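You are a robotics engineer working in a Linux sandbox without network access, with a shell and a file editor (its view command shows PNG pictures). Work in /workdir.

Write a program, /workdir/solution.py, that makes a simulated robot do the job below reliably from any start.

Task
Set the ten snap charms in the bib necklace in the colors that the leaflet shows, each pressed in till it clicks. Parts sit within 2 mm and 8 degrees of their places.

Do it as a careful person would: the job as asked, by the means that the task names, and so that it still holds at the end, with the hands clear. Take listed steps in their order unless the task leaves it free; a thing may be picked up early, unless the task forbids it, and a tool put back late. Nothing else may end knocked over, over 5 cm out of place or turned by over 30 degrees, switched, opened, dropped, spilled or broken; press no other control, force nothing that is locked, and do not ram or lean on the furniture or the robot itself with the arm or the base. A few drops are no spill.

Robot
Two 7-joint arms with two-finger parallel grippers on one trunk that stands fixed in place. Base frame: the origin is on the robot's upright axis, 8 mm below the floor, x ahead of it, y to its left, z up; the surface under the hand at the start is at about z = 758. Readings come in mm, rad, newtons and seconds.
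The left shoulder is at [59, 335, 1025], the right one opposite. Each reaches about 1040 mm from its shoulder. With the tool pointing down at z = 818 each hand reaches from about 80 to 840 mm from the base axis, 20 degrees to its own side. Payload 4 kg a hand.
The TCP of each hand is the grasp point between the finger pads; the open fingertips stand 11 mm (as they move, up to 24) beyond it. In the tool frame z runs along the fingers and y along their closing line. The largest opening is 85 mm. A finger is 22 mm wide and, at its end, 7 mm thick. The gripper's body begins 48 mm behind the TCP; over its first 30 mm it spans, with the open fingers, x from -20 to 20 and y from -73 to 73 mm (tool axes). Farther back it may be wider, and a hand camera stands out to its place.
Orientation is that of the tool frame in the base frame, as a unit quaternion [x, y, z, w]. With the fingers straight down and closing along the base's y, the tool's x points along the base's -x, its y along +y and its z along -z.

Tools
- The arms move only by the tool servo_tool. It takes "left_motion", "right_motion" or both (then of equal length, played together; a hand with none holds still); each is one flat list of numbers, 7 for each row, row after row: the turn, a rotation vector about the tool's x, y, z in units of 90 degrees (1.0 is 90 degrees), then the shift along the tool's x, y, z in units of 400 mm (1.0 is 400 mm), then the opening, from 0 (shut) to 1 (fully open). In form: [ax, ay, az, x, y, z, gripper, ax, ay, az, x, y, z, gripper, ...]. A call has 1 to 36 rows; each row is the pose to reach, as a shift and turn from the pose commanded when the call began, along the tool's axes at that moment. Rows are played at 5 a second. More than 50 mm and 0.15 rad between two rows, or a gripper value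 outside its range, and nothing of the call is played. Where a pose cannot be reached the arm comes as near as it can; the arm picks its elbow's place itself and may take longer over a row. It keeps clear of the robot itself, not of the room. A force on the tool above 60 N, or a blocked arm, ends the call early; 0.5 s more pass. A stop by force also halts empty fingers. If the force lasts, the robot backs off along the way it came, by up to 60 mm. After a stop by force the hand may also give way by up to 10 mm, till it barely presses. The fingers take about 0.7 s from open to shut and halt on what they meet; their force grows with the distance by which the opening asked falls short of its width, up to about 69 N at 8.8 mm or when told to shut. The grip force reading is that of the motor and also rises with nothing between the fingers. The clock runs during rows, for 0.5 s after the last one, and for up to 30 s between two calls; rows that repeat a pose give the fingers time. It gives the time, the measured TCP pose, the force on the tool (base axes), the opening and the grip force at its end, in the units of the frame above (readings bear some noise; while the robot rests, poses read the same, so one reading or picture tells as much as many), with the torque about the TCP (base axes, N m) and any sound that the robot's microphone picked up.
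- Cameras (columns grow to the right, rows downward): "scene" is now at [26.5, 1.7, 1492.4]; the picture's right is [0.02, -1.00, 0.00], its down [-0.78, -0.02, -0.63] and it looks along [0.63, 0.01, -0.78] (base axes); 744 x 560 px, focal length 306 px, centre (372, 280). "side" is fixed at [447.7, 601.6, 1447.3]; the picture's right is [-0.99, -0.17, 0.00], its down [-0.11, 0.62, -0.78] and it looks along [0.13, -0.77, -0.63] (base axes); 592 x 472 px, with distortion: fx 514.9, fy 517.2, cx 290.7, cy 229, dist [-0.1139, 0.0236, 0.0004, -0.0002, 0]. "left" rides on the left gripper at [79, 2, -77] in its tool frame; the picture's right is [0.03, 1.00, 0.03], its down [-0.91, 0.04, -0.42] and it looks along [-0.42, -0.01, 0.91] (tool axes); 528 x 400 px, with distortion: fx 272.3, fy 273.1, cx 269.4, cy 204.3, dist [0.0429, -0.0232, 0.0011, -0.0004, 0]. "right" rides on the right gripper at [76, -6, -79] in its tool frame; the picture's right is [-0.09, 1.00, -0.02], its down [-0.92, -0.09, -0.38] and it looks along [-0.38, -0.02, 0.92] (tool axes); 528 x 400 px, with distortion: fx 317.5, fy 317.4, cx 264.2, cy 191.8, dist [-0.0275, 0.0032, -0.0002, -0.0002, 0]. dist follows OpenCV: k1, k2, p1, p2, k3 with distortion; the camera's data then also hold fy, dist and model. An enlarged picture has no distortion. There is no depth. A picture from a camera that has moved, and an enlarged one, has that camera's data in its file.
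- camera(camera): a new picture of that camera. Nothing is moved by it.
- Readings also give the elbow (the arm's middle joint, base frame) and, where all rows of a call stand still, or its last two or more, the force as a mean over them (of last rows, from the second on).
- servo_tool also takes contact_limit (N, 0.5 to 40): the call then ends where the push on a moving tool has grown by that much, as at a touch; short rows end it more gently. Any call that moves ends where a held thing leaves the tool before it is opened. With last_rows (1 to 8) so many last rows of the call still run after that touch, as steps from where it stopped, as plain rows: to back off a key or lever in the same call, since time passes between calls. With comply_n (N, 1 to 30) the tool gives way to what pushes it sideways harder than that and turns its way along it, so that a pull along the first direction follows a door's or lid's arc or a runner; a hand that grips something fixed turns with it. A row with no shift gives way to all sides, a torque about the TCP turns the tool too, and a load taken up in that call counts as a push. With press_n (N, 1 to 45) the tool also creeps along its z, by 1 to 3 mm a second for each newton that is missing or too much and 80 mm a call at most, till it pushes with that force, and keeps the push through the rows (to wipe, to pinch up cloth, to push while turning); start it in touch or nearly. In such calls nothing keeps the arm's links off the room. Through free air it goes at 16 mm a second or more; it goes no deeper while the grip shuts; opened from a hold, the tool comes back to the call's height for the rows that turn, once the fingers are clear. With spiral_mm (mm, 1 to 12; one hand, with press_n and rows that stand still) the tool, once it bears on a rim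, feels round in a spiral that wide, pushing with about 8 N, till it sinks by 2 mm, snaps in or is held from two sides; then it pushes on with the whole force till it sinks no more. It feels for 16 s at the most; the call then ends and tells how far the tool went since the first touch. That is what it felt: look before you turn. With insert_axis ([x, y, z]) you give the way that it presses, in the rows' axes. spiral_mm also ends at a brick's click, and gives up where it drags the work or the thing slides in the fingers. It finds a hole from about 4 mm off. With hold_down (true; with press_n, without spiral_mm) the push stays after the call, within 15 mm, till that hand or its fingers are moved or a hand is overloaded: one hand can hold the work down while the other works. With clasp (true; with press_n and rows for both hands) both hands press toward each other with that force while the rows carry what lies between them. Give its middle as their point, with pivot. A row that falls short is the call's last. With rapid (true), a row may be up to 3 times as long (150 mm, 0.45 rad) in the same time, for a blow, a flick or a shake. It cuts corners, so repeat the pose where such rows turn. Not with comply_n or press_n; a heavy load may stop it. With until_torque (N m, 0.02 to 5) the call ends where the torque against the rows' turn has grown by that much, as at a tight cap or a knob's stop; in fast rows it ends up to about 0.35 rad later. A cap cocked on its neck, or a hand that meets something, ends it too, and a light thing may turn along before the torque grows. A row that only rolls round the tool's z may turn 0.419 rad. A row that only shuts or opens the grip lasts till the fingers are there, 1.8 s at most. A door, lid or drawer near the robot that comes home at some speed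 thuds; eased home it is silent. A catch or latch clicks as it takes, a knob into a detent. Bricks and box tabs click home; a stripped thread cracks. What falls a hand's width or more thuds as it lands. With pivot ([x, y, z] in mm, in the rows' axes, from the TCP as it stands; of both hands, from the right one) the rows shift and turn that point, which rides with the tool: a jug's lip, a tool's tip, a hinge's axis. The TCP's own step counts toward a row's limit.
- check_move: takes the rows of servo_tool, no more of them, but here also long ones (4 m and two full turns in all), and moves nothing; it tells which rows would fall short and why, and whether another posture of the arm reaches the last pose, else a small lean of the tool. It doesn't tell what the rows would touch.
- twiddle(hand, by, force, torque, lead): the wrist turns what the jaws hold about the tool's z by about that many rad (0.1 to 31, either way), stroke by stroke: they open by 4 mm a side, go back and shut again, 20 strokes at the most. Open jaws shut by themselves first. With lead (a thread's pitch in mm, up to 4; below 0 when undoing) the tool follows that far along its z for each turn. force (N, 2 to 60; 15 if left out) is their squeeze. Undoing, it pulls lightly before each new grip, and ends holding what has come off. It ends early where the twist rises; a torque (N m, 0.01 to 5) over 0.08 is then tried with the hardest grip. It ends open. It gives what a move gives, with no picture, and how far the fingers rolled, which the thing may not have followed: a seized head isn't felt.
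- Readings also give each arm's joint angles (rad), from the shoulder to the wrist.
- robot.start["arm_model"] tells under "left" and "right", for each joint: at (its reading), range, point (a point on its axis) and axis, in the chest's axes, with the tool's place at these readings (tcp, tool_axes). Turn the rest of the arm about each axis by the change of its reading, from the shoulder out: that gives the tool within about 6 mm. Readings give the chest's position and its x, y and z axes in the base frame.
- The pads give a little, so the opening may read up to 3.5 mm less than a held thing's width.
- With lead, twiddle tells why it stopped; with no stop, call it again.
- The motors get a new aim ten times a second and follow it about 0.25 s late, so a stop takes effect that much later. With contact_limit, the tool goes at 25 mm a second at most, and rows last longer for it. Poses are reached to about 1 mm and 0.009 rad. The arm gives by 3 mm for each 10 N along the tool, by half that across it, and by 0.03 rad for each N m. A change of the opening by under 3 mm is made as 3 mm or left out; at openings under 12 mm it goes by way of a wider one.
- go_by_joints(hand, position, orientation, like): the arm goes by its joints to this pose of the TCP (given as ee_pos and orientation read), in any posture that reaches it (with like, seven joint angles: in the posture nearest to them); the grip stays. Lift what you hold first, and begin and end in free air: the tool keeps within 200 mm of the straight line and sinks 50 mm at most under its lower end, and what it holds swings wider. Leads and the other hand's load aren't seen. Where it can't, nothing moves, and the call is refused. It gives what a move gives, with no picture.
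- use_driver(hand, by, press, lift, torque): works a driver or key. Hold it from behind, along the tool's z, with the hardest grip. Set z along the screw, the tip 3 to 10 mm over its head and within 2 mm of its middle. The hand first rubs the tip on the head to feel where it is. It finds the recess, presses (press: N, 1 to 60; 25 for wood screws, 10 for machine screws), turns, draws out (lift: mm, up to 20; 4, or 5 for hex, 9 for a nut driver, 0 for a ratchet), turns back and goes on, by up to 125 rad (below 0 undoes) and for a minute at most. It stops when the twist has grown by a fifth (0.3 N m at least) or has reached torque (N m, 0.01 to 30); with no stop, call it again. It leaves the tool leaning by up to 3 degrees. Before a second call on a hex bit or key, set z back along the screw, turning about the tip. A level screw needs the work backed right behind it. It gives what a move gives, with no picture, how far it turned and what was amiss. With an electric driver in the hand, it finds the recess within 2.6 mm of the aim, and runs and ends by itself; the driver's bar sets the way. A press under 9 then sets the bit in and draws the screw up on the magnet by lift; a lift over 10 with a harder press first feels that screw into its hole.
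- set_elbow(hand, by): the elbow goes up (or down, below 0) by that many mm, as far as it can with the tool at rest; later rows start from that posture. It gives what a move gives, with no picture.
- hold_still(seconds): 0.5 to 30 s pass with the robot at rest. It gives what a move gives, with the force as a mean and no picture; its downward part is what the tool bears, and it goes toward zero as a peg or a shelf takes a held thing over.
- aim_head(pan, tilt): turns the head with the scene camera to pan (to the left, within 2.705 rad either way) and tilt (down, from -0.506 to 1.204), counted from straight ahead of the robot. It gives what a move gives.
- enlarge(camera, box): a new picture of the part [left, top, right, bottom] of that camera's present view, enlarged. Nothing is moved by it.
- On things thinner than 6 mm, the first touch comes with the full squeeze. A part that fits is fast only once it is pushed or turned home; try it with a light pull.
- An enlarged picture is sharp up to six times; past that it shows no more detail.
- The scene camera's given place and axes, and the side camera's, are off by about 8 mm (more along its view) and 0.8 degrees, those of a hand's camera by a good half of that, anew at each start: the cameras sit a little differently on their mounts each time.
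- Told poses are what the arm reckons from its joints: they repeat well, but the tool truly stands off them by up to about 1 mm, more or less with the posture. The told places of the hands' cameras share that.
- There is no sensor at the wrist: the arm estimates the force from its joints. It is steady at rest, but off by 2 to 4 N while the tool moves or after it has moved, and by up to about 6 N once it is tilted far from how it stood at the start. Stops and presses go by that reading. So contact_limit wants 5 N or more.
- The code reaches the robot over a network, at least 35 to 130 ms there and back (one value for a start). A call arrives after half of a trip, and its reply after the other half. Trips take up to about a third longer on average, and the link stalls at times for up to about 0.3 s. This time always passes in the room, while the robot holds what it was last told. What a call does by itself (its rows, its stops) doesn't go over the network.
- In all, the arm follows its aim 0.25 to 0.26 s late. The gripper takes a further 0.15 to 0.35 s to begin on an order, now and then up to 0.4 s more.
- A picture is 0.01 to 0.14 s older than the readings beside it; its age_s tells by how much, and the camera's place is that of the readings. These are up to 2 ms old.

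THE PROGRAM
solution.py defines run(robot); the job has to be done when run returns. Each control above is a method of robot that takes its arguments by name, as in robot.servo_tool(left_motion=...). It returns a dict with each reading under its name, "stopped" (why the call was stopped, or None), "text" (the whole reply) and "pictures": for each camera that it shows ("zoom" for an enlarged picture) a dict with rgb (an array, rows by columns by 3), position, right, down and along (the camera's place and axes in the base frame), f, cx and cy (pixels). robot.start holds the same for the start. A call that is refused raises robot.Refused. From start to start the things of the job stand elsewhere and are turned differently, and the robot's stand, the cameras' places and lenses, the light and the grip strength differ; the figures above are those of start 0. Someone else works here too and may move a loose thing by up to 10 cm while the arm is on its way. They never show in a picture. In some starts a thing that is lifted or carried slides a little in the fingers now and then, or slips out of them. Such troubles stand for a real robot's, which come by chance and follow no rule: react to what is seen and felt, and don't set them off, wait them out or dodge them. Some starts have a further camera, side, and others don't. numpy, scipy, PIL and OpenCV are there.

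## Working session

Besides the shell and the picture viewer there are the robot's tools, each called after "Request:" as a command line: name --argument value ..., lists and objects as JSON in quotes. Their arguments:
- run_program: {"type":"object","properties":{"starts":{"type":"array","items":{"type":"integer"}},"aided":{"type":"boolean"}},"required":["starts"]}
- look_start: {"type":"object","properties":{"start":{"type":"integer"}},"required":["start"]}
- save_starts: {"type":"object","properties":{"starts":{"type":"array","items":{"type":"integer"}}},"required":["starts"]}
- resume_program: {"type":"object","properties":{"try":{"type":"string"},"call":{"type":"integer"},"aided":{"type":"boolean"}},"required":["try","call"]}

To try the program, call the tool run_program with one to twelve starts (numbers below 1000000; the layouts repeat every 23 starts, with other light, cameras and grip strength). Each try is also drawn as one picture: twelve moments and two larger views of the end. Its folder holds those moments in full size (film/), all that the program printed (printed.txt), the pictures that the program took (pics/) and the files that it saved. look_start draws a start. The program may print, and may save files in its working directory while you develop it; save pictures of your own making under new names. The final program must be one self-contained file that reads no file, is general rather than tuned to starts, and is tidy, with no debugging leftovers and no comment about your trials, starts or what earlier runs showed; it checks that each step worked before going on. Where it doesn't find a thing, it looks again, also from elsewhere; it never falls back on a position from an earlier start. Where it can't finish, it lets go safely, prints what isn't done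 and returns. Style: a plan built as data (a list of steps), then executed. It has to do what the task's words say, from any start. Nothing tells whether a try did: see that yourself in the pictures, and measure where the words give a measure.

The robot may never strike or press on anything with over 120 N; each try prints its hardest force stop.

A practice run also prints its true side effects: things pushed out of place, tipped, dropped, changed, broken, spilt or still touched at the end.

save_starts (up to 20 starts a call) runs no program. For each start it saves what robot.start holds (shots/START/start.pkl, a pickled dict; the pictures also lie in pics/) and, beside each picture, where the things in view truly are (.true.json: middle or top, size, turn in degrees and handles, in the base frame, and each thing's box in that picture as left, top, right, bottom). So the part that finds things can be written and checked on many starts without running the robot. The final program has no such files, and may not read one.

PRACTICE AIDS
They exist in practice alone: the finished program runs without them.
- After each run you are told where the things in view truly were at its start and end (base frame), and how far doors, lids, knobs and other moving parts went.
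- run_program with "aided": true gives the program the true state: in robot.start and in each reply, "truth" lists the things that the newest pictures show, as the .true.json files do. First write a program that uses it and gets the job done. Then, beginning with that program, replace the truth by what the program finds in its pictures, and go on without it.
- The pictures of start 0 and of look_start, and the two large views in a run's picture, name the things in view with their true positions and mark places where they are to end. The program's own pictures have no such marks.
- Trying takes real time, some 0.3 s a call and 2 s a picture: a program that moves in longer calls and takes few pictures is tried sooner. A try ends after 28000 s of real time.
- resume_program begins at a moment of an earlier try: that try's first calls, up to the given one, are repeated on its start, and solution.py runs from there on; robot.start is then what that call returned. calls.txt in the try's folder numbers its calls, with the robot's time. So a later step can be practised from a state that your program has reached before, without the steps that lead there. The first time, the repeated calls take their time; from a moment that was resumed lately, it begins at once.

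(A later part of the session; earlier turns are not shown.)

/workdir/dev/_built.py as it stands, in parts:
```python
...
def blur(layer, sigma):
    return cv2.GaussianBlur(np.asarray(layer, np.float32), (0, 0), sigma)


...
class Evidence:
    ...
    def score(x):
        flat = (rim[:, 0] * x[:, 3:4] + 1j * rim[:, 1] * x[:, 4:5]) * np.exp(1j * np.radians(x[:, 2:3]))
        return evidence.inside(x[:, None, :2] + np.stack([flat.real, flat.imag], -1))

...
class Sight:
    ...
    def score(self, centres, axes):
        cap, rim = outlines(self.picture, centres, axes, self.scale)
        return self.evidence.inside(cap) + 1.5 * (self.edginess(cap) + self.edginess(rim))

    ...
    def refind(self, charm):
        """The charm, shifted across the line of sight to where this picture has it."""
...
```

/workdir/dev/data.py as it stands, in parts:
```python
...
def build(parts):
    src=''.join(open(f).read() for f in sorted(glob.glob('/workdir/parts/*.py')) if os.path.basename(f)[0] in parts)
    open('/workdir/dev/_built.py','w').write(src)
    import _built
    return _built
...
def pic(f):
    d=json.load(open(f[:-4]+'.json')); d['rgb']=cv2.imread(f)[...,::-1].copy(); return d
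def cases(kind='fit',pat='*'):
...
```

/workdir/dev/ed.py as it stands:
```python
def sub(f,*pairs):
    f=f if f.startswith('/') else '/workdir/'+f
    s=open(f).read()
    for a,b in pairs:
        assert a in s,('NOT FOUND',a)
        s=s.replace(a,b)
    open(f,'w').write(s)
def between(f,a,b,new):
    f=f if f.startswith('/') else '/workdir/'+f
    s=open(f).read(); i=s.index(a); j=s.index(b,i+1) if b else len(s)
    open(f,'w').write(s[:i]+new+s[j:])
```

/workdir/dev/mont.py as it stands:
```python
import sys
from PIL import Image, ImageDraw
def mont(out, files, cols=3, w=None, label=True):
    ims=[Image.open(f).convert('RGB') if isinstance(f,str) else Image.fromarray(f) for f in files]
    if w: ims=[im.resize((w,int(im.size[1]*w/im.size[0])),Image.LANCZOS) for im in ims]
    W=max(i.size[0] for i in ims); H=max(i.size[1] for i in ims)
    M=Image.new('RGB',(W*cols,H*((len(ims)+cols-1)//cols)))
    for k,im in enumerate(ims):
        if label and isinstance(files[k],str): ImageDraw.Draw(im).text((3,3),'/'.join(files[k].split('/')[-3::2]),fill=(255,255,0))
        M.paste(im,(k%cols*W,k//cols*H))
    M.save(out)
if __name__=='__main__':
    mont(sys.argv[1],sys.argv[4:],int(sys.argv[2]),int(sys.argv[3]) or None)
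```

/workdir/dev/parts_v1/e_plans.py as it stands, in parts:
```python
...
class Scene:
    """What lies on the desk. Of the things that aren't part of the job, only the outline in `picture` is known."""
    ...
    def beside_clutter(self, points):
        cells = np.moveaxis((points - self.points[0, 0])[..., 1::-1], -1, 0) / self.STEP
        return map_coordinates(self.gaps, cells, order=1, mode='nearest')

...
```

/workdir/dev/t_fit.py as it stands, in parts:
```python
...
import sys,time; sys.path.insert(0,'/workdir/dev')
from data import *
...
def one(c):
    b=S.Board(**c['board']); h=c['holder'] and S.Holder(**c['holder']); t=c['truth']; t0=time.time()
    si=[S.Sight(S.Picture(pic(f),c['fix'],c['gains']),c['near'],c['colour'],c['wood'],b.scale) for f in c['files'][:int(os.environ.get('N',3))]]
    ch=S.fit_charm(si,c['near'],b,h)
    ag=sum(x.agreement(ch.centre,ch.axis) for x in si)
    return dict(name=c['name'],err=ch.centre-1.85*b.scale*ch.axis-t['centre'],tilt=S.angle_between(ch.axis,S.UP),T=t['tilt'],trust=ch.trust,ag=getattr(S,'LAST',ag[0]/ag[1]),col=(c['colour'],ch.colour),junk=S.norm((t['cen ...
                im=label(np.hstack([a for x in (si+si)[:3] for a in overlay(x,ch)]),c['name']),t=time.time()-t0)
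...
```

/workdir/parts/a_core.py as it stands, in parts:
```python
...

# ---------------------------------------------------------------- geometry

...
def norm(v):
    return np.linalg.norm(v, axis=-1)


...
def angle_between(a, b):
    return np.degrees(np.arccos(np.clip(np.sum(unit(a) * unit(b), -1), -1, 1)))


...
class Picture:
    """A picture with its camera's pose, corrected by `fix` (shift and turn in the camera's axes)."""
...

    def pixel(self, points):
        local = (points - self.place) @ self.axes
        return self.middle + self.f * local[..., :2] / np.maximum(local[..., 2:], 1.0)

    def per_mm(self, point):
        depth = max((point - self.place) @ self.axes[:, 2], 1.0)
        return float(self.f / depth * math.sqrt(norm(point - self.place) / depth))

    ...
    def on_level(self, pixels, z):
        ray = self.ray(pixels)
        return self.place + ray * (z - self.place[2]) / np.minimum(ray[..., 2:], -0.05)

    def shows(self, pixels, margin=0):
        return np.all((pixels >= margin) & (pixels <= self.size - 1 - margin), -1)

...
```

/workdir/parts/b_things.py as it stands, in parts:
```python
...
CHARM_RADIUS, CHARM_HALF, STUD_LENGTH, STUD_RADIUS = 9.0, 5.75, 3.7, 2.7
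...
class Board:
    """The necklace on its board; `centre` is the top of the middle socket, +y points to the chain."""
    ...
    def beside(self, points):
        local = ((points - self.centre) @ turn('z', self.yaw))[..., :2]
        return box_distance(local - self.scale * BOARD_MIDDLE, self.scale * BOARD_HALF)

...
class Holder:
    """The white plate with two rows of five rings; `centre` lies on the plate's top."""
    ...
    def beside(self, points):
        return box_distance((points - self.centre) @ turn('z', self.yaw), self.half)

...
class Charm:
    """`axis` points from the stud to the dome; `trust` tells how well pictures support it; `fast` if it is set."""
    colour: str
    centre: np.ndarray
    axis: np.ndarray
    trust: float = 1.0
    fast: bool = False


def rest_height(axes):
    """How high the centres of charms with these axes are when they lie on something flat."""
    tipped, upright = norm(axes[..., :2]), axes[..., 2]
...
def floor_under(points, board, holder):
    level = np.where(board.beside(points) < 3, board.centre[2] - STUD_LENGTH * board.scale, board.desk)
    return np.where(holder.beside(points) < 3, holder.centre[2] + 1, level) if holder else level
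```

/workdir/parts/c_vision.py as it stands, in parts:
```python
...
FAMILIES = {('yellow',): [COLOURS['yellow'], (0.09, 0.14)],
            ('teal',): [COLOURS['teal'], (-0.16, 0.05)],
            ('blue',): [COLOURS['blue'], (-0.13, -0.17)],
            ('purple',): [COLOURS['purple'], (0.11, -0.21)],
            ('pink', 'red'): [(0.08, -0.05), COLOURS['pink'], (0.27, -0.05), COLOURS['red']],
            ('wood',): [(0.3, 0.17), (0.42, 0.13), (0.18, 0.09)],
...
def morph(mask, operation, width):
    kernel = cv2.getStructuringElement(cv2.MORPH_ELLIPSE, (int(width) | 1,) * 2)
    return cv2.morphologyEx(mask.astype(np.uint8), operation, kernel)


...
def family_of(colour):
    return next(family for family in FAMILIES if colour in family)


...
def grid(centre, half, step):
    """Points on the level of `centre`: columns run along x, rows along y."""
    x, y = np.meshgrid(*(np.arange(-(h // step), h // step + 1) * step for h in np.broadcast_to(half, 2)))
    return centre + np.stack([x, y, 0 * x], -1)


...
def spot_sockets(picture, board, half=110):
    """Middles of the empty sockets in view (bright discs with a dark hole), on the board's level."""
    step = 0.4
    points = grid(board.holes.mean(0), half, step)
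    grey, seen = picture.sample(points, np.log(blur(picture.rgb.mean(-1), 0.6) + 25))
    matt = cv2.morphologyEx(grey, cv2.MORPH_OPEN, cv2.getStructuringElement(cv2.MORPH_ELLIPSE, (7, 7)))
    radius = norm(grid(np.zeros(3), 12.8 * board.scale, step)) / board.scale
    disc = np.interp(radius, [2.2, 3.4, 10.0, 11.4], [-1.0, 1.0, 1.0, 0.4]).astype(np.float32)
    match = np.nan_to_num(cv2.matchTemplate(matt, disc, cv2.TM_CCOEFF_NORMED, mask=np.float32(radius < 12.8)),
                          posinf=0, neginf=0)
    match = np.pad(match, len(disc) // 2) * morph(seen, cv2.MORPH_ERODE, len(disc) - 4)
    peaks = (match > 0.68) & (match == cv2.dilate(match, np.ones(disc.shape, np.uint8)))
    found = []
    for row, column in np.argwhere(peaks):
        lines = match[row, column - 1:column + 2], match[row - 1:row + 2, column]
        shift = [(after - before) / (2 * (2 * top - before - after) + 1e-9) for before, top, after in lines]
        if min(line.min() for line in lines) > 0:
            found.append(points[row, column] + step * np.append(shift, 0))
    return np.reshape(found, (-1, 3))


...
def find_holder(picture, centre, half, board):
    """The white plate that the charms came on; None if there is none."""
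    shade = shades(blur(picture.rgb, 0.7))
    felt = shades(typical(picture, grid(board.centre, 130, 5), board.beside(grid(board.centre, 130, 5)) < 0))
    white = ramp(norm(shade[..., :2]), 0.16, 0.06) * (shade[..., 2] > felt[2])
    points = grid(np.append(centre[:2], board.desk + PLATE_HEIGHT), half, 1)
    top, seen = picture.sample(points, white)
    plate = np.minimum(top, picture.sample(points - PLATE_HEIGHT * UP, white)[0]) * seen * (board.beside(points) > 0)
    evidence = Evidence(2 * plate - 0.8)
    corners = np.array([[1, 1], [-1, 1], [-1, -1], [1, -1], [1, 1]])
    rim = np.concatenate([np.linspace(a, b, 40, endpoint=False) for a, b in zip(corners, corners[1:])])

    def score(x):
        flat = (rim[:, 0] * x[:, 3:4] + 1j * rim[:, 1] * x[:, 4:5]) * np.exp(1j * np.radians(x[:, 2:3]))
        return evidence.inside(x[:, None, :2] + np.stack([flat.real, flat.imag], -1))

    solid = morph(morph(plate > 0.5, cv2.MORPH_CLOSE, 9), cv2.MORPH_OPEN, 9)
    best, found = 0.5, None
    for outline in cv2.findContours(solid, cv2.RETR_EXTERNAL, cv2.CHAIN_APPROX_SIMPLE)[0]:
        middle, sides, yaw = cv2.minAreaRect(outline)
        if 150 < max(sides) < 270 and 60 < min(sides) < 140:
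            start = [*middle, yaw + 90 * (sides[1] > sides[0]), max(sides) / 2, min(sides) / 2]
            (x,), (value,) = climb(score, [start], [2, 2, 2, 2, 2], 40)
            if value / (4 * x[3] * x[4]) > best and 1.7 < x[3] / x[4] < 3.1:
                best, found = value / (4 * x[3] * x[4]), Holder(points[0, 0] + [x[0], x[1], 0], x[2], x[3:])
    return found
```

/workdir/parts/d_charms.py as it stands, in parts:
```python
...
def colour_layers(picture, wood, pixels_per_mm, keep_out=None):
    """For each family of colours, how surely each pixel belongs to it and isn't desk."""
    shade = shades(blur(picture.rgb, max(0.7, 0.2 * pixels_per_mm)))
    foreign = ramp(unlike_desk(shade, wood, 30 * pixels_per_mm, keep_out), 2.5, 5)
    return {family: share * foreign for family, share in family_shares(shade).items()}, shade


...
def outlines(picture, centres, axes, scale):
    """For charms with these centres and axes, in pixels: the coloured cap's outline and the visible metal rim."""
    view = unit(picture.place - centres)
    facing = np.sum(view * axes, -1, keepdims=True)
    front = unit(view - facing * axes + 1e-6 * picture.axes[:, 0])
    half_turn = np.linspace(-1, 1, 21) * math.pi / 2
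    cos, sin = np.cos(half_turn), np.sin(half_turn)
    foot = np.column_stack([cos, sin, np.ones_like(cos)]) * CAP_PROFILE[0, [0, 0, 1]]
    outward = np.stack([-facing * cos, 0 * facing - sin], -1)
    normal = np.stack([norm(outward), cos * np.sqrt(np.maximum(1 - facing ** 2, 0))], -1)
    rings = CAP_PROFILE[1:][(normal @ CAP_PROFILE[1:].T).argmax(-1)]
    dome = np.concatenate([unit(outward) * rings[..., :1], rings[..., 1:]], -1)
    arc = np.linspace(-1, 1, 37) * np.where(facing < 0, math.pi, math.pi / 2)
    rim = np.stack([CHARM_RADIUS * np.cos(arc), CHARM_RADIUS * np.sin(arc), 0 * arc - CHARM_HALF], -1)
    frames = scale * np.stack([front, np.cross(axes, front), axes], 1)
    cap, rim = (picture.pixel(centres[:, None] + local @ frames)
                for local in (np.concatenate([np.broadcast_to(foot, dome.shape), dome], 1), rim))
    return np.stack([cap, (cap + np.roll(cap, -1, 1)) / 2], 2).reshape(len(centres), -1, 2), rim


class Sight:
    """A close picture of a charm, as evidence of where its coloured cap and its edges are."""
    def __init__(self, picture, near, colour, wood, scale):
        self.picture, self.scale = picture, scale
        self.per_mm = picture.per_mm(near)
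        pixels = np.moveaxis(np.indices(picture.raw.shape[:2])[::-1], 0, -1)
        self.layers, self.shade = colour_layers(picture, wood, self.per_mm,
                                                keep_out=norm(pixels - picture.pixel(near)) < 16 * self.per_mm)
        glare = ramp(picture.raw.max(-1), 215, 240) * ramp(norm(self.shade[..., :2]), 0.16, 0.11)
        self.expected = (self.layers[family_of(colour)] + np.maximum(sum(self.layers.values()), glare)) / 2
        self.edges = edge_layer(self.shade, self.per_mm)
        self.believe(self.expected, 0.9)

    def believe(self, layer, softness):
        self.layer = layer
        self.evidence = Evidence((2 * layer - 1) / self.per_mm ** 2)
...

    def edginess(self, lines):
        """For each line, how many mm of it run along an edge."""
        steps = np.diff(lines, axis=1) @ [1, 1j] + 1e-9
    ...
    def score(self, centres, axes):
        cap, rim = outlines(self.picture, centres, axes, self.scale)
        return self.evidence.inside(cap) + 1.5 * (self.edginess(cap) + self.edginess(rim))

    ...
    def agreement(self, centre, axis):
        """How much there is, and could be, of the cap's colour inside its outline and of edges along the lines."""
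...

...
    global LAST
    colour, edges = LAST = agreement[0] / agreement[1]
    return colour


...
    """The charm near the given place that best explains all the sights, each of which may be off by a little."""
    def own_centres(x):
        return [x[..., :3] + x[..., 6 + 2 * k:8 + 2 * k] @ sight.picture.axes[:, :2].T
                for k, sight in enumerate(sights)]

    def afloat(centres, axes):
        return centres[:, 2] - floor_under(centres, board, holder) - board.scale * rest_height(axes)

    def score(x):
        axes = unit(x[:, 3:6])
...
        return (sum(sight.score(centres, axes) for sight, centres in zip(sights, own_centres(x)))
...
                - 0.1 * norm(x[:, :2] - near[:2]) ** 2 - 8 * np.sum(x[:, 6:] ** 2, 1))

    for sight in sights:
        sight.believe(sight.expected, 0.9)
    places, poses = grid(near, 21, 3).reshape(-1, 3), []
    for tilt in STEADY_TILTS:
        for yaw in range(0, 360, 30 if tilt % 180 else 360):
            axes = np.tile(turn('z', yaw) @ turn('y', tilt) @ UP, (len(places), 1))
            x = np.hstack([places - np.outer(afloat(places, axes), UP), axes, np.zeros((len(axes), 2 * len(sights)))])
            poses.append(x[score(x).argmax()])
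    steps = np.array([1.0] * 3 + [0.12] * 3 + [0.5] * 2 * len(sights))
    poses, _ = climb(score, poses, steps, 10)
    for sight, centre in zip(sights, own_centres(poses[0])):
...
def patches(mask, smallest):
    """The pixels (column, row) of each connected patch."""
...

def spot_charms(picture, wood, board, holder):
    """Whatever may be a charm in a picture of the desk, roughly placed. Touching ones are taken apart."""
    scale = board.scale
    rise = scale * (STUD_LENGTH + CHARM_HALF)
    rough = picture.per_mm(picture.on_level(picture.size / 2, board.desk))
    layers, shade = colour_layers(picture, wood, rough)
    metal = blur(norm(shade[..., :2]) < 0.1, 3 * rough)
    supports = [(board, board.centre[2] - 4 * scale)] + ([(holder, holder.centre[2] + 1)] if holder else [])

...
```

```bash
cd /workdir && cat > /tmp/e.py <<'E'
import sys; sys.path.insert(0,'/workdir/dev')
from ed import *
sub('parts/a_core.py',('''    def pixel(self, points):''','''    def around(self, point, margin):
        """The part of the picture that lies within `margin` mm of the point."""
        low, high = (np.clip(self.pixel(point) + reach * self.per_mm(point), 0, self.size).astype(int)
                     for reach in (-margin, margin))
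        part, window = copy.copy(self), np.s_[low[1]:high[1], low[0]:high[0]]
        part.raw, part.rgb, part.size, part.middle = self.raw[window], self.rgb[window], high - low, self.middle - low
        return part

    def pixel(self, points):'''))
between('parts/d_charms.py','def trust_from','def fit_charm','''def trust_from(agreement):
    return float(agreement[0] / agreement[1] @ [0.42, 1.0])


''')
sub('parts/d_charms.py',('def fit_charm(sights, near, board, holder):','def fit_charm(sights, near, reach, board, holder):'),('grid(near, 21, 3)','grid(near, reach, 3)'),
 ('"""The charm near the given place that best explains all the sights, each of which may be off by a little."""','"""The charm within `reach` of a place that best explains all the sights, each of which may be off by a little."""'))
between('parts/d_charms.py','def spot_charms','# ------','''def likely_spots(picture, wood, board, holder):
    """(colour, place) of each small patch of a charm's colour, then of bare metal. Touching ones are taken apart."""
    rise = board.scale * (STUD_LENGTH + CHARM_HALF)
    rough = picture.per_mm(picture.on_level(picture.size / 2, board.desk))
    layers, shade = colour_layers(picture, wood, rough)
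    masks = [(family[0], morph(layer > 0.5, cv2.MORPH_OPEN, max(3, 2 * rough)), 15) for family, layer in layers.items()]
    masks.append((None, morph(norm(shade[..., :2]) < 0.1, cv2.MORPH_OPEN, 9 * rough), 100))

    def place(pixel):
        points = picture.on_level(pixel, board.desk + rise + np.arange(25.0, -1, -1)[:, None])
        return points[np.argmax(points[:, 2] - rise < floor_under(points, board, holder) + 0.5)]

    for colour, mask, smallest in masks:
        for patch in sorted(patches(mask, smallest * rough ** 2), key=len, reverse=True):
            count = max(1, round(len(patch) / (board.scale * picture.per_mm(place(patch.mean(0)))) ** 2 / 225))
            if count <= 3 and picture.shows(patch, 2).all():
                lengthwise = patch @ np.linalg.eigh(np.cov(patch.T))[1][:, 1]
                for pixels in np.array_split(patch[np.argsort(lengthwise)], count):
                    yield colour, place(pixels.mean(0))


def spot_charms(picture, wood, scene, known):
    """The charms in a picture of the desk, besides the known ones."""
    board, found = scene.board, []
    for colour, place in likely_spots(picture, wood, board, scene.holder):
        if scene.beside_clutter(place[None])[0] > -12 and not any(charm.covers(place, 6) for charm in known):
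            sight = Sight(picture.around(place, 32), place, colour, wood, board.scale)
            found.append(fit_charm([sight], place, 9, board, scene.holder))
    charms = []
    for charm in sorted(found, key=lambda charm: -charm.trust):
        if charm.trust > 0.3 and not any(other.covers(charm.centre, 13) for other in known + charms):
            charms.append(charm)
    return charms


''')
sub('parts/d_charms.py',("self.layers[family_of(colour)] + np","self.layers.get(family_of(colour), 0) + np"))
sub('parts/c_vision.py',("return next(family for family in FAMILIES if colour in family)","return next((family for family in FAMILIES if colour in family), ())"),
 ('''            if value / (4 * x[3] * x[4]) > best and 1.7 < x[3] / x[4] < 3.1:
                best, found = value / (4 * x[3] * x[4]), Holder(points[0, 0] + [x[0], x[1], 0], x[2], x[3:])
    return found''','''            if value > 2 * x[3] * x[4] and 1.7 < x[3] / x[4] < 3.1:
                found.append(Holder(points[0, 0] + [x[0], x[1], 0], x[2], x[3:]))
    return min(found, key=lambda holder: norm(holder.centre - board.centre), default=None)'''),("best, found = 0.5, None","found = []"),
 ('"""The white plate that the charms came on; None if there is none."""','"""The white plate beside the board that the charms came on; None if there is none."""'))
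sub('parts/b_things.py',('''    fast: bool = False
''','''    fast: bool = False

    def covers(self, place, within):
        return norm((self.centre - place)[:2]) < within
'''))
sub('dev/t_fit.py',("c['near'],b,h)","c['near'],21,b,h)"))
E
python /tmp/e.py; cat > dev/t_spot.py <<'E'
import os; os.environ['OMP_NUM_THREADS']=os.environ['OPENBLAS_NUM_THREADS']='1'
import sys,time; sys.path.insert(0,'/workdir/dev')
from data import *
from multiprocessing import Pool
cv2.setNumThreads(1)
S=build('abcde')
np.set_printoptions(precision=1,suppress=True,linewidth=200)
def one(c):
    b=S.Board(**c['board']); h=c['holder'] and S.Holder(**c['holder']); P=lambda f:S.Picture(pic(f),c['fix'],c['gains'])
    sc=S.Scene(P(c['wide']),c['wood'],b,h); p=P(c['files'][0]); t0=time.time()
    F=S.spot_charms(p,c['wood'],sc,[]); used=set(); er=[]; msg=''; tr=[]
    for t in c['truth']:
        q=np.array(t['centre'],float)
        if not p.shows(p.pixel(q),15): continue
        k=min(range(len(F)),key=lambda k:S.norm(F[k].centre-q)); e=F[k].centre-1.85*F[k].axis-q; tilt=S.angle_between(F[k].axis,S.UP)
        if S.norm(e)<12: used.add(k); er.append(e); tr.append(F[k].trust)
        if S.norm(e)>4 or F[k].trust<.85 or abs(tilt-t['tilt'])>15: msg+=f"\n      {F[k].colour} T{t['tilt']} tilt {tilt:.0f} {e} {F[k].trust:.2f}"
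    return ' '.join(map(str,(c['name'],len(used),''.join(sorted(F[k].colour[:2] for k in used))=='blblpipipupureteteye',np.median(er or [[0]],0),'%.2f'%np.median(tr or [0]),'false',' '.join('%s%d,%d:%.2f'%(F[k].colour[:2],*F[k].centre[:2],F[k].trust) for k in range(len(F)) if k not in used and F[k].trust>.5),'%.1fs'%(time.time()-t0),msg)))
if __name__=='__main__':
    for r in Pool(2).map(one,cases('spot',(sys.argv+['*'])[1])): print(r)
E
python dev/t_spot.py
```

```text
s016/0:0 9 False [ 2.6 -0.2  1. ] 1.60 false te743,73:1.57 1.2s 
      teal T0 tilt 33 [ 4.  -0.4 -0.8] 1.57
      purple T0 tilt 31 [ 2.2 -0.4  1.2] 1.67
      purple T0 tilt 31 [ 2.7 -0.   0.9] 1.68
      teal T0 tilt 46 [-10.1  -1.5  15. ] 1.57
      blue T0 tilt 32 [ 2.6 -0.   1. ] 1.55
      red T0 tilt 32 [ 3.6 -0.4 -0.4] 1.65
      blue T0 tilt 32 [ 2.4 -0.2  1.2] 1.58
      pink T0 tilt 31 [2.6 0.2 1.3] 1.66
      pink T0 tilt 32 [2.1 0.1 1. ] 1.60
      yellow T0 tilt 32 [ 2.6 -0.5  1. ] 1.59
s016/1:0 10 True [ 1.8 -1.1  0.2] 1.62 false ye809,332:1.02 pi810,362:1.01 ye842,337:0.98 ye830,358:0.92 ye806,-69:0.88 2.0s 
      blue T0 tilt 33 [ 3.2 -1.4 -1.7] 1.58
      pink T0 tilt 31 [ 1.8 -2.   0.2] 1.65
      pink T0 tilt 32 [ 1.2 -1.7  0.5] 1.42
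      blue T0 tilt 32 [ 1.8 -1.3  0.3] 1.68
      teal T0 tilt 32 [ 1.9 -0.6  0.3] 1.63
      yellow T0 tilt 31 [ 2.1 -0.7 -0.2] 1.56
      teal T0 tilt 32 [ 3.2  0.  -1.7] 1.64
      purple T0 tilt 31 [ 1.6 -2.   0.6] 1.67
      purple T0 tilt 32 [ 3.2 -0.9 -2. ] 1.61
      red T0 tilt 31 [ 1.1 -0.9  0.1] 1.55
s016/10:0 10 True [1.5 0.6 1.2] 1.61 false ye873,443:1.13 ye885,-2:0.76 1.7s 
      purple T0 tilt 32 [1.5 0.4 1. ] 1.68
      teal T0 tilt 33 [1.4 0.5 1.2] 1.61
      purple T0 tilt 32 [2.1 0.9 0.1] 1.61
      pink T0 tilt 32 [2.3 0.9 1.2] 1.60
      red T0 tilt 32 [1.7 1.2 0.3] 1.65
      pink T0 tilt 32 [ 0.4 -0.8  1.5] 1.38
      blue T0 tilt 32 [1.4 0.8 1.1] 1.69
      blue T0 tilt 31 [ 1.7 -0.3  1.3] 1.66
      yellow T0 tilt 42 [ 1.2 -0.9  1.9] 1.54
s016/11:0 10 True [ 0.7 -0.   0.1] 1.58 false bl1081,96:0.89 ye852,-289:0.88 pi672,-194:0.83 pi506,-177:0.82 pi637,-188:0.82 ye865,-292:0.81 ye965,-134:0.73 pi877,-117:0.72 pi671,-292:0.64 pi836,-71:0.62 ye853,-324:0.59 pi1005,-11:0.57 3.5s 
      purple T0 tilt 31 [ 1.  -0.4 -0.7] 1.65
      teal T0 tilt 31 [ 0.7 -0.1 -1. ] 1.67
      teal T0 tilt 33 [0.7 0.2 0.1] 1.57
      purple T0 tilt 32 [ 0.6 -0.3  0.4] 1.49
      pink T0 tilt 31 [ 0.9 -0.6 -0.3] 1.50
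      pink T0 tilt 32 [1.  0.1 0.3] 1.36
      blue T31 tilt 46 [-1.2  0.4  0.9] 1.22
      blue T0 tilt 32 [0.8 0.5 0. ] 1.59
      yellow T0 tilt 32 [ 0.3  0.5 -0.8] 1.61
s016/12:0 10 True [ 0.7 -1.1  0.5] 1.60 false pi871,314:1.15 pi873,301:0.96 pi876,333:0.79 1.8s 
      purple T0 tilt 31 [ 1.1 -1.6  0.6] 1.66
      blue T0 tilt 32 [ 1.5 -1.  -0.8] 1.58
      blue T0 tilt 32 [ 0.4 -0.8  1.6] 1.58
      purple T0 tilt 32 [ 0.7 -1.1  0.5] 1.67
      teal T0 tilt 32 [ 1.3 -0.9 -0.7] 1.63
      red T0 tilt 32 [-0.6 -1.2  1.8] 1.45
      teal T0 tilt 32 [ 0.8 -0.9 -0.6] 1.63
      pink T0 tilt 31 [-0.3 -1.1  0.6] 1.63
      yellow T0 tilt 32 [ 0.9 -0.3 -0.7] 1.54
s016/13:0 10 True [ 0.8  0.6 -0.2] 1.58 false  1.3s 
      pink T0 tilt 33 [0.8 0.9 0.7] 1.40
      blue T0 tilt 32 [ 0.7  0.3 -0.6] 1.70
      teal T0 tilt 32 [ 2.   0.4 -1.4] 1.62
      yellow T0 tilt 32 [ 1.7  0.3 -1.2] 1.61
      teal T0 tilt 34 [0.3 0.3 0.6] 1.63
      purple T0 tilt 32 [1.1 1.  0.7] 1.51
      purple T0 tilt 31 [ 1.2  0.8 -0.3] 1.68
      red T0 tilt 30 [ 0.9  0.  -0.4] 1.52
s016/2:0 10 True [-0.2 -1.8  1.9] 1.61 false ye869,-23:0.62 1.5s 
      purple T0 tilt 32 [ 0.1 -1.9  1.6] 1.67
      blue T0 tilt 32 [ 0.2 -1.5  1. ] 1.59
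      purple T0 tilt 32 [-0.9 -1.7  2. ] 1.68
      red T0 tilt 32 [ 0.  -2.3  1.9] 1.55
      teal T0 tilt 31 [ 0.  -1.5  1.8] 1.68
      pink T0 tilt 31 [-0.4 -1.6  1.9] 1.63
s016/3:0 10 True [ 1.3 -0.7  0.4] 1.65 false ye837,-14:0.93 1.3s 
      teal T0 tilt 32 [ 1.8 -1.   0.3] 1.66
      purple T0 tilt 32 [ 1.8 -1.2  0.7] 1.67
      purple T0 tilt 32 [ 1.2 -0.2  0.5] 1.69
      teal T0 tilt 34 [ 0.8 -0.7  0.9] 1.68
      blue T0 tilt 32 [ 1.4 -0.8  0.4] 1.62
      red T0 tilt 32 [ 1.4 -0.6  0.3] 1.69
      blue T0 tilt 32 [ 1.8 -0.6  0.4] 1.61
      pink T0 tilt 32 [ 1.1 -0.9  0.6] 1.61
      pink T90 tilt 32 [ 0.  -0.9 -0.3] 1.53
      yellow T0 tilt 33 [ 1.1 -0.6  0.4] 1.64
s016/4:0 10 True [0.9 0.3 2.3] 1.61 false  1.2s 
      blue T0 tilt 32 [ 4.5  0.6 -2.1] 1.67
      pink T0 tilt 48 [-0.2  1.   4.2] 1.57
      blue T0 tilt 32 [1.4 0.5 1.9] 1.68
      teal T0 tilt 32 [1.6 0.3 2. ] 1.61
      yellow T0 tilt 32 [ 0.7 -0.2  2.6] 1.61
      teal T0 tilt 32 [0.1 0.3 3.3] 1.56
      purple T0 tilt 32 [ 1.1 -0.2  1.9] 1.67
      purple T0 tilt 32 [1.3 0.5 2.1] 1.68
s016/5:0 10 True [-1.4  0.7  1.1] 1.61 false pi831,257:1.01 pi835,242:0.80 1.5s 
      purple T0 tilt 32 [-1.3  0.6  1.5] 1.56
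      teal T0 tilt 32 [-2.1  0.1  1.8] 1.61
      teal T0 tilt 34 [-1.7  0.8  1.6] 1.62
      purple T0 tilt 32 [-1.5  0.4  0.7] 1.69
      pink T0 tilt 32 [-0.8  0.9  0.8] 1.64
      red T0 tilt 32 [-1.5  0.3  0.8] 1.66
      pink T0 tilt 31 [-0.6  0.7  0.8] 1.61
      blue T0 tilt 32 [-2.   0.9  2.2] 1.57
      blue T0 tilt 32 [-1.1  1.2  0.5] 1.66
      yellow T0 tilt 32 [-1.2  0.9  1.7] 1.42
s016/6:0 10 True [-0.8 -0.5  1.5] 1.60 false ye863,451:1.13 ye853,430:1.05 ye789,412:1.01 pi787,436:0.93 1.9s 
      teal T0 tilt 32 [-0.8 -0.   1.9] 1.59
      purple T0 tilt 31 [-0.1 -0.9  1. ] 1.68
      purple T0 tilt 31 [-0.8 -0.   0.9] 1.66
      teal T0 tilt 32 [-0.9 -0.4  1.9] 1.62
      blue T0 tilt 32 [-1.  -0.   1.9] 1.56
      red T0 tilt 31 [-0.1 -0.5  0.9] 1.55
      blue T0 tilt 31 [ 0.2 -0.6  0.6] 1.69
      pink T0 tilt 31 [-0.3 -0.9  1.1] 1.64
      pink T0 tilt 32 [-1.7 -0.5  2.5] 1.49
      yellow T0 tilt 33 [-1.8 -0.6  1.8] 1.58
s016/7:0 9 False [1.2 0.3 0.8] 1.59 false pi748,29:1.51 ye837,287:0.93 1.3s 
      purple T0 tilt 33 [1.5 0.7 0.2] 1.52
      blue T0 tilt 32 [0.6 0.3 0.9] 1.68
      blue T0 tilt 32 [1.2 1.4 0.5] 1.69
      purple T0 tilt 31 [ 0.9 -0.1  1.1] 1.66
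      teal T0 tilt 32 [2.2 0.1 0.2] 1.58
      red T0 tilt 32 [ 0.4 -0.   1.1] 1.61
      teal T0 tilt 32 [1.4 0.3 0.8] 1.46
      pink T0 tilt 32 [0.4 0.3 1. ] 1.59
      pink T0 tilt 47 [-12.5  -0.3  14.9] 1.51
      yellow T0 tilt 31 [1.2 0.6 0.8] 1.42
s016/8:0 10 True [-0.3  0.4  1.7] 1.64 false pi751,495:0.99 ye776,514:0.97 ye759,477:0.87 pi753,515:0.79 2.1s 
      blue T0 tilt 32 [-0.8  0.5  1.7] 1.59
      teal T0 tilt 36 [-0.4 -0.3  1.8] 1.61
      teal T0 tilt 32 [0.1 0.8 1.8] 1.67
      blue T0 tilt 31 [0.7 1.3 0.2] 1.67
      red T0 tilt 32 [0.5 0.5 1.3] 1.68
      pink T31 tilt 44 [-2.7 -0.4  3.9] 1.28
      purple T0 tilt 32 [-0.2  0.3  0.7] 1.69
      purple T0 tilt 31 [0.1 0.4 0.9] 1.68
      yellow T0 tilt 32 [-0.6  0.8  1.7] 1.62
s016/9:0 10 True [ 0.2 -0.1  0.4] 1.58 false  1.2s 
      purple T0 tilt 31 [-0.3 -0.7  0.3] 1.67
      blue T0 tilt 33 [-0.2  0.   1.3] 1.53
      blue T0 tilt 31 [-0.8 -0.4  1.6] 1.64
      purple T0 tilt 32 [0.3 0.5 0.4] 1.65
      teal T0 tilt 33 [ 1.  -0.2  0.3] 1.59
      red T0 tilt 32 [ 0.2 -0.1  1.5] 1.57
      pink T0 tilt 32 [0.2 0.1 0.3] 1.62
      yellow T0 tilt 32 [ 0.5 -0.   0.5] 1.57
s020/0:54 9 False [ 1.5 -1.5  0.1] 1.60 false te741,71:1.57 1.4s 
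      teal T0 tilt 32 [ 2.9 -1.5 -1.7] 1.58
      purple T0 tilt 31 [ 1.6 -2.2  0.1] 1.67
      purple T0 tilt 31 [ 1.9 -1.5  0.1] 1.67
      teal T0 tilt 46 [-11.7  -3.2  14.6] 1.57
      blue T0 tilt 32 [ 1.5 -1.3 -0.1] 1.56
      red T0 tilt 31 [ 2.9 -1.3 -1.7] 1.65
      blue T0 tilt 32 [ 1.4 -1.7  0.3] 1.57
      pink T0 tilt 31 [ 1.5 -1.4  0.4] 1.66
      pink T0 tilt 30 [ 0.6 -1.6  0.3] 1.60
      yellow T0 tilt 32 [ 1.5 -1.8  0.2] 1.58
s020/13:55 10 True [0.6 0.2 0.9] 1.58 false  1.3s 
      pink T0 tilt 33 [0.7 0.3 1.5] 1.39
      blue T0 tilt 32 [ 0.6 -0.4  0.3] 1.70
      teal T0 tilt 32 [ 1.7  0.2 -0.5] 1.63
      yellow T0 tilt 32 [ 1.5 -0.1 -0.5] 1.61
      teal T0 tilt 34 [ 0.4 -0.2  1.5] 1.62
      purple T0 tilt 33 [0.7 0.4 1.7] 1.52
      purple T0 tilt 31 [ 0.5 -0.1  0.9] 1.68
      red T0 tilt 31 [-0.   0.2  1. ] 1.54
s020/17:55 9 False [-0.3  0.7  1.2] 1.59 false pi763,6:1.49 re944,268:1.18 pi948,290:1.15 pi685,-76:0.82 pi873,-163:0.81 2.3s 
      purple T0 tilt 32 [-0.2  0.5  1.4] 1.62
      teal T0 tilt 33 [-0.3  0.1  0.7] 1.59
      purple T0 tilt 32 [-0.3  0.3  1.2] 1.65
      pink T0 tilt 43 [-0.6  1.   1.9] 1.37
      red T0 tilt 32 [-0.8  1.   1.2] 1.64
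      pink T0 tilt 33 [-13.2   1.2  14. ] 1.49
      blue T0 tilt 33 [-0.3  0.7  0.9] 1.50
      blue T0 tilt 32 [-0.1  0.7  0.9] 1.63
      yellow T0 tilt 33 [-0.6  0.6  0.9] 1.56
s020/18:75 0 False [0.] 0.00 false re879,-530:0.63 0.2s 
s020/2:66 10 True [ 0.5 -1.4 -0.1] 1.61 false  1.2s 
      purple T0 tilt 31 [ 0.8 -1.  -0. ] 1.67
      blue T0 tilt 32 [ 1.2 -1.2 -1. ] 1.58
      purple T0 tilt 32 [ 0.5 -0.5 -0.2] 1.68
      red T0 tilt 32 [ 0.4 -1.6 -0. ] 1.55
      teal T0 tilt 31 [ 0.5 -1.1 -0.2] 1.69
      pink T0 tilt 30 [ 1.  -0.6 -0.2] 1.63
s020/22:62 10 False [0.3 0.5 1.8] 1.46 false bl760,45:1.60 pi599,-69:0.86 pi927,-74:0.80 pi526,-106:0.79 pi584,-76:0.77 re909,-84:0.61 2.6s 
      purple T0 tilt 32 [1.2 0.3 0.7] 1.67
      red T0 tilt 129 [-0.4  0.7  3.1] 1.41
      blue T0 tilt 32 [ 0.4 -0.4  1.1] 1.68
      purple T0 tilt 31 [1.2 0.4 0.5] 1.64
      teal T0 tilt 33 [-0.3  0.9  2.6] 1.57
      red T0 tilt 38 [-0.2  0.5  2.8] 1.40
      pink T0 tilt 32 [0.1 0.7 2.5] 1.48
      pink T90 tilt 31 [ 1.1  0.3 -0. ] 1.15
      yellow T0 tilt 33 [-0.5  0.3  2.7] 1.45
s020/3:64 10 True [ 0.9 -0.4  1.6] 1.65 false  1.2s 
      teal T0 tilt 33 [ 1.4 -0.8  1.6] 1.66
      purple T0 tilt 32 [ 1.5 -0.6  1.7] 1.66
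      purple T0 tilt 32 [ 0.8 -0.4  1.8] 1.67
      teal T0 tilt 34 [ 0.5 -0.1  1.8] 1.67
      blue T0 tilt 32 [ 1.3 -0.5  1.5] 1.62
      red T0 tilt 31 [ 1.1 -0.3  1.3] 1.69
      blue T0 tilt 33 [ 1.7 -0.   1.6] 1.62
      pink T0 tilt 33 [ 0.7 -0.4  1.9] 1.62
      pink T90 tilt 32 [-0.2 -0.7  0.8] 1.54
      yellow T0 tilt 32 [ 0.6 -0.2  1.9] 1.64
s020/9:67 10 True [ 0.2 -0.5  0.7] 1.55 false pi928,368:0.87 1.4s 
      purple T0 tilt 32 [-0.  -1.2  0.5] 1.68
      blue T0 tilt 33 [-0.8 -0.5  1.6] 1.50
      blue T0 tilt 32 [-0.4 -0.6  1.5] 1.64
      purple T0 tilt 32 [-0.1 -0.6  0.8] 1.64
      teal T0 tilt 33 [ 1.2 -0.5  0.3] 1.56
      red T0 tilt 33 [ 0.4 -0.5  1.7] 1.53
      pink T0 tilt 32 [ 0.2 -0.9  0.5] 1.61
      yellow T0 tilt 33 [ 0.2 -0.4  1. ] 1.51
```

```bash
cd /workdir && python - <<'E'
import sys; sys.path.insert(0,'/workdir/dev')
from ed import *
sub('parts/d_charms.py',("np.where(facing < 0, math.pi, math.pi / 2)","np.where(facing < 0, math.pi, (1 - facing) * math.pi / 2)"),
("""        self.ridges = blur(self.edges, softness * self.per_mm) * (1 + softness)
""","""        sigma = softness * self.per_mm
        self.ridges = blur(self.edges, sigma) * math.hypot(1, sigma / math.hypot(0.9, 0.15 * self.per_mm))
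"""),("1.5 * (self.edginess(cap) + self.edginess(rim))","self.edginess(cap) + self.edginess(rim)"),("float(agreement[0] / agreement[1] @ [0.42, 1.0])","float(np.minimum(agreement[0] / agreement[1], 1) @ [0.35, 0.65])"))
sub('parts/b_things.py',("beside(points) < 3","beside(points) < 1"))
sub('dev/t_spot.py',("if S.norm(e)>4 or F[k].trust<.85 or abs(tilt-t['tilt'])>15","wrong+=abs(tilt-t['tilt'])>15\n        if S.norm(e)>5.5 or F[k].trust<.8 or abs(tilt-t['tilt'])>50"),("tr=[]","tr=[]; wrong=0"),("len(used),","len(used),'wrong',wrong,"),("trust>.5","trust>.6"))
E
python dev/t_spot.py | cut -c1-200; python dev/t_fit.py | awk '!/JUNK/ || $9>0.4'
```

```text
s016/0:0 9 wrong 6 False [ 2.  -0.   0.8] 0.97 false te743,73:0.96 1.2s 
      teal T0 tilt 89 [-9.5 -1.3 15.9] 0.96
s016/1:0 10 wrong 9 True [ 1.8 -1.2  0. ] 0.98 false pi811,362:0.63 ye808,332:0.62 1.9s 
s016/10:0 10 wrong 8 True [1.5 0.3 0.9] 0.97 false  1.7s 
      yellow T0 tilt 89 [ 1.6 -0.8  2.9] 0.93
s016/11:0 10 wrong 5 True [ 0.1  0.2 -0.3] 0.97 false  3.6s 
s016/12:0 10 wrong 8 True [ 0.3 -1.3  0.2] 0.97 false pi871,314:0.66 1.9s 
      red T0 tilt 89 [ 0.4 -1.   2.5] 0.89
s016/13:0 10 wrong 8 True [ 0.8  1.1 -0.4] 0.97 false  1.4s 
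s016/2:0 10 wrong 6 True [-0.8 -1.8  1.8] 0.97 false  1.4s 
s016/3:0 10 wrong 9 True [ 1.1 -1.1  0.3] 0.98 false  1.3s 
      pink T90 tilt 31 [-0.2 -1.1 -0.4] 0.95
s016/4:0 10 wrong 8 True [0.8 0.3 2.2] 0.98 false  1.2s 
s016/5:0 10 wrong 8 True [-1.6  0.3  1. ] 0.97 false  1.6s 
      blue T0 tilt 89 [-1.5  0.9  3.4] 0.97
s016/6:0 10 wrong 9 True [-0.8 -0.5  1.1] 0.97 false ye863,451:0.67 2.0s 
s016/7:0 9 wrong 8 False [0.6 0.4 0.6] 0.97 false pi748,29:0.91 1.4s 
      pink T0 tilt 88 [-11.6  -0.1  15.5] 0.91
s016/8:0 10 wrong 9 True [-0.1  0.3  1.3] 0.98 false  2.0s 
      pink T31 tilt 90 [ 0.4 -0.6  4. ] 0.76
s016/9:0 10 wrong 8 True [ 0.1 -0.3  0.3] 0.97 false  1.2s 
      pink T90 tilt 88 [ 1.7  1.1 -0.8] 0.66
s020/0:54 9 wrong 6 False [ 1.2 -1.3 -0.1] 0.97 false te742,71:0.96 1.3s 
      teal T0 tilt 89 [-10.7  -2.8  14.8] 0.96
s020/13:55 10 wrong 8 True [0.5 0.5 0.4] 0.97 false  1.4s 
s020/17:55 10 wrong 6 True [-0.8  0.7  0.5] 0.97 false ye945,270:0.69 pi950,290:0.63 2.4s 
s020/18:75 0 wrong 0 False [0.] 0.00 false  0.2s 
s020/2:66 10 wrong 6 True [ 0.2 -1.3 -0.1] 0.97 false  1.2s 
s020/22:62 10 wrong 8 False [0.1 0.3 1.5] 0.94 false bl759,45:0.97 2.7s 
      pink T0 tilt 91 [1.4 0.4 1.5] 0.72
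      pink T90 tilt 90 [-0.8  0.6  1.4] 0.76
s020/3:64 10 wrong 9 True [ 0.8 -0.3  1.2] 0.98 false  1.2s 
      pink T90 tilt 31 [-0.4 -0.8  0.7] 0.96
s020/9:67 10 wrong 7 True [-0.2 -0.3  0.5] 0.97 false  1.6s 
      pink T90 tilt 87 [ 0.6 -0.2  0.1] 0.62
16/13:3  pink pink T180 tilt 180 trust 0.53 col 0.32 edge 0.51 [ 1.2 -0.1  0.6]
19/1:145  pink pink T0 tilt 31 trust 0.85 col 0.92 edge 0.74 [0.7 0.  0.5]
20/18:119  teal teal T0 tilt 100 trust 0.94 col 0.91 edge 0.93 [  4.9 -13.5  -7.3]
20/18:162  purple purple T0 tilt 31 trust 0.98 col 0.95 edge 0.98 [ 1.7 -0.2 -0.2]
20/18:852  pink pink T180 tilt 180 trust 0.70 col 0.33 edge 0.79 [-0.1  1.  -2. ]
20/22:460  pink pink T180 tilt 180 trust 0.71 col 0.43 edge 0.75 [ 0.4  1.  -1. ]
20/22:491  pink pink T180 tilt 180 trust 0.70 col 0.43 edge 0.78 [ 0.   1.2 -0.8]
20/22:509  pink pink T180 tilt 180 trust 0.71 col 0.44 edge 0.76 [-0.   1.4 -0.8]
20/22:564 JUNK red pink T0 tilt 41 trust 0.48 col 0.48 edge 0.42 [-36.9  78.3 -17.6]
20/22:593 JUNK red pink T0 tilt 94 trust 0.42 col 0.39 edge 0.39 [17.7 46.2  2. ]
20/22:613 JUNK red pink T0 tilt 55 trust 0.45 col 0.39 edge 0.47 [-36.8 -26.4 -19.1]
20/22:632 JUNK red pink T0 tilt 38 trust 0.46 col 0.47 edge 0.32 [-55.1  70.4 -18.3]
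20/22:674  yellow yellow T180 tilt 180 trust 0.63 col 0.57 edge 0.55 [0.2 1.1 0.2]
0 200 err [0. 0. 0.] [0.6 0.6 0.8] dtilt 3.1 col/edge pct [82.3 88.9 93.8 44.8 66.5 86.8] famchg 0
31 27 err [0.3 0.3 0.4] [0.6 0.7 0.8] dtilt 0.8 col/edge pct [83.4 89.6 92.9 66.1 72.2 81.8] famchg 0
90 18 err [0.4 0.3 0.3] [0.5 0.6 0.5] dtilt 0.9 col/edge pct [79.8 80.4 86.6 50.5 57.  71.2] famchg 0
180 16 err [ 0.2  0.7 -0.5] [1.  0.6 0.6] dtilt 0.0 col/edge pct [32.3 32.7 55.1 50.9 54.3 73.8] famchg 0
time 0.7
```

```bash
cd /workdir && cat > dev/t_shape.py <<'E'
import sys,time; sys.path.insert(0,'/workdir/dev')
from data import *
from scipy.optimize import minimize
S=build('abcd'); np.set_printoptions(precision=2,suppress=True,linewidth=200)
C=[c for c in cases() if S.norm(c['truth']['centre']-c['near'])<12 and '18:1' not in c['name']]
C=[c for c in C if c['truth']['tilt']==0][::9]+[c for c in C if c['truth']['tilt']==31][::4]+[c for c in C if c['truth']['tilt']==90][::3]+[c for c in C if c['truth']['tilt']==180][::5]
items=[]
for c in C:
    b=S.Board(**c['board']); h=S.Holder(**c['holder'])
    si=[S.Sight(S.Picture(pic(f),c['fix'],c['gains']).around(c['near'],24),c['near'],c['colour'],c['wood'],b.scale) for f in c['files']]
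    ch=S.fit_charm(si,c['near'],12,b,h)
    if abs(S.angle_between(ch.axis,S.UP)-c['truth']['tilt'])<5:
        for x in si: items.append((x,x.refind(ch))); x.layers=None
def prof(p):
    a=np.radians([0,25,50,70,90]); e=p[5]
    return np.vstack([[p[0],p[1]],np.column_stack([p[2]*np.cos(a)**e,p[3]+(p[4]-p[3])*np.sin(a)**e])])
def tot(P,R=9.0):
    S.CAP_PROFILE=P; S.CHARM_RADIUS=R; t=0
    for x,ch in items:
        sh=S.grid(np.zeros(3),.31,.15).reshape(-1,3)@x.picture.axes.T
        t+=x.score(ch.centre+sh,np.tile(ch.axis,(len(sh),1))).max()
    return t/len(items)
print(tot(S.CAP_PROFILE))
p0=np.array([8.7,-2.25,8.6,2.0,5.7,.9,9.])
r=minimize(lambda p:-tot(prof(p),p[6]),p0,method='Nelder-Mead',options=dict(maxfev=400,initial_simplex=np.vstack([p0,p0+np.diag([.2,.2,.2,.5,.2,.1,.2])])))
print(r.x,-r.fun,prof(r.x).tolist())
E
python dev/t_shape.py;  python dev/t_fit.py 019_start1:145 016_start2:4 016_start8:4 016_start5:1| tail -1
```

```text
244.87066414668655
[ 8.77 -2.66  8.63  1.96  5.67  1.08  8.8 ] 249.02755983930552 [[8.771408616522756, -2.6607325825971047], [8.62659710339859, 1.9619235657151348], [7.757499792344993, 3.425550387246817], [5.353803470807665, 4.743253217049476], [2.7094579178680145, 5.429547594443179], [2.7231522960671797e-17, 5.670368526506892]]
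time 0.8
```

View /workdir/view/a.png

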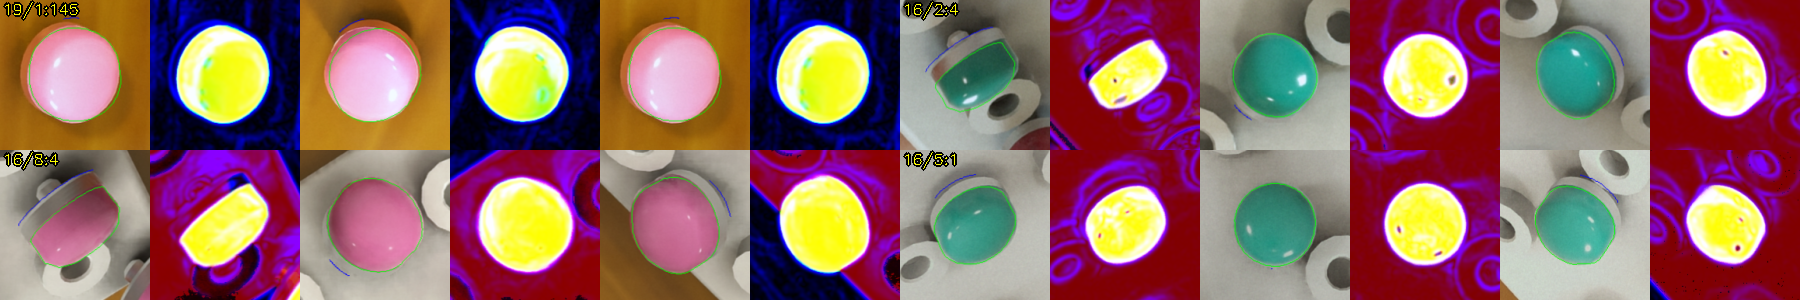

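```bash
cd /workdir && grep -n "CAP_PROFILE =" parts/*.py; grep -n "facing < 0" parts/d_charms.py; grep -n "unsteady" parts/d_charms.py
```

```text
parts/b_things.py:14:CAP_PROFILE = np.array([[8.6, -2.25], [8.6, 2.4], [7.0, 4.35], [5.0, 5.2], [0.0, 5.7]])
33:    arc = np.linspace(-1, 1, 37) * np.where(facing < 0, math.pi, (1 - facing) * math.pi / 2)
130:        unsteady = np.abs(angle_between(axes, UP)[:, None] - STEADY_TILTS).min(1)
132:                + 25 / (1 + (unsteady / 8) ** 2) + 60 / (1 + (afloat(x[:, :3], axes) / 3.5) ** 4)
```

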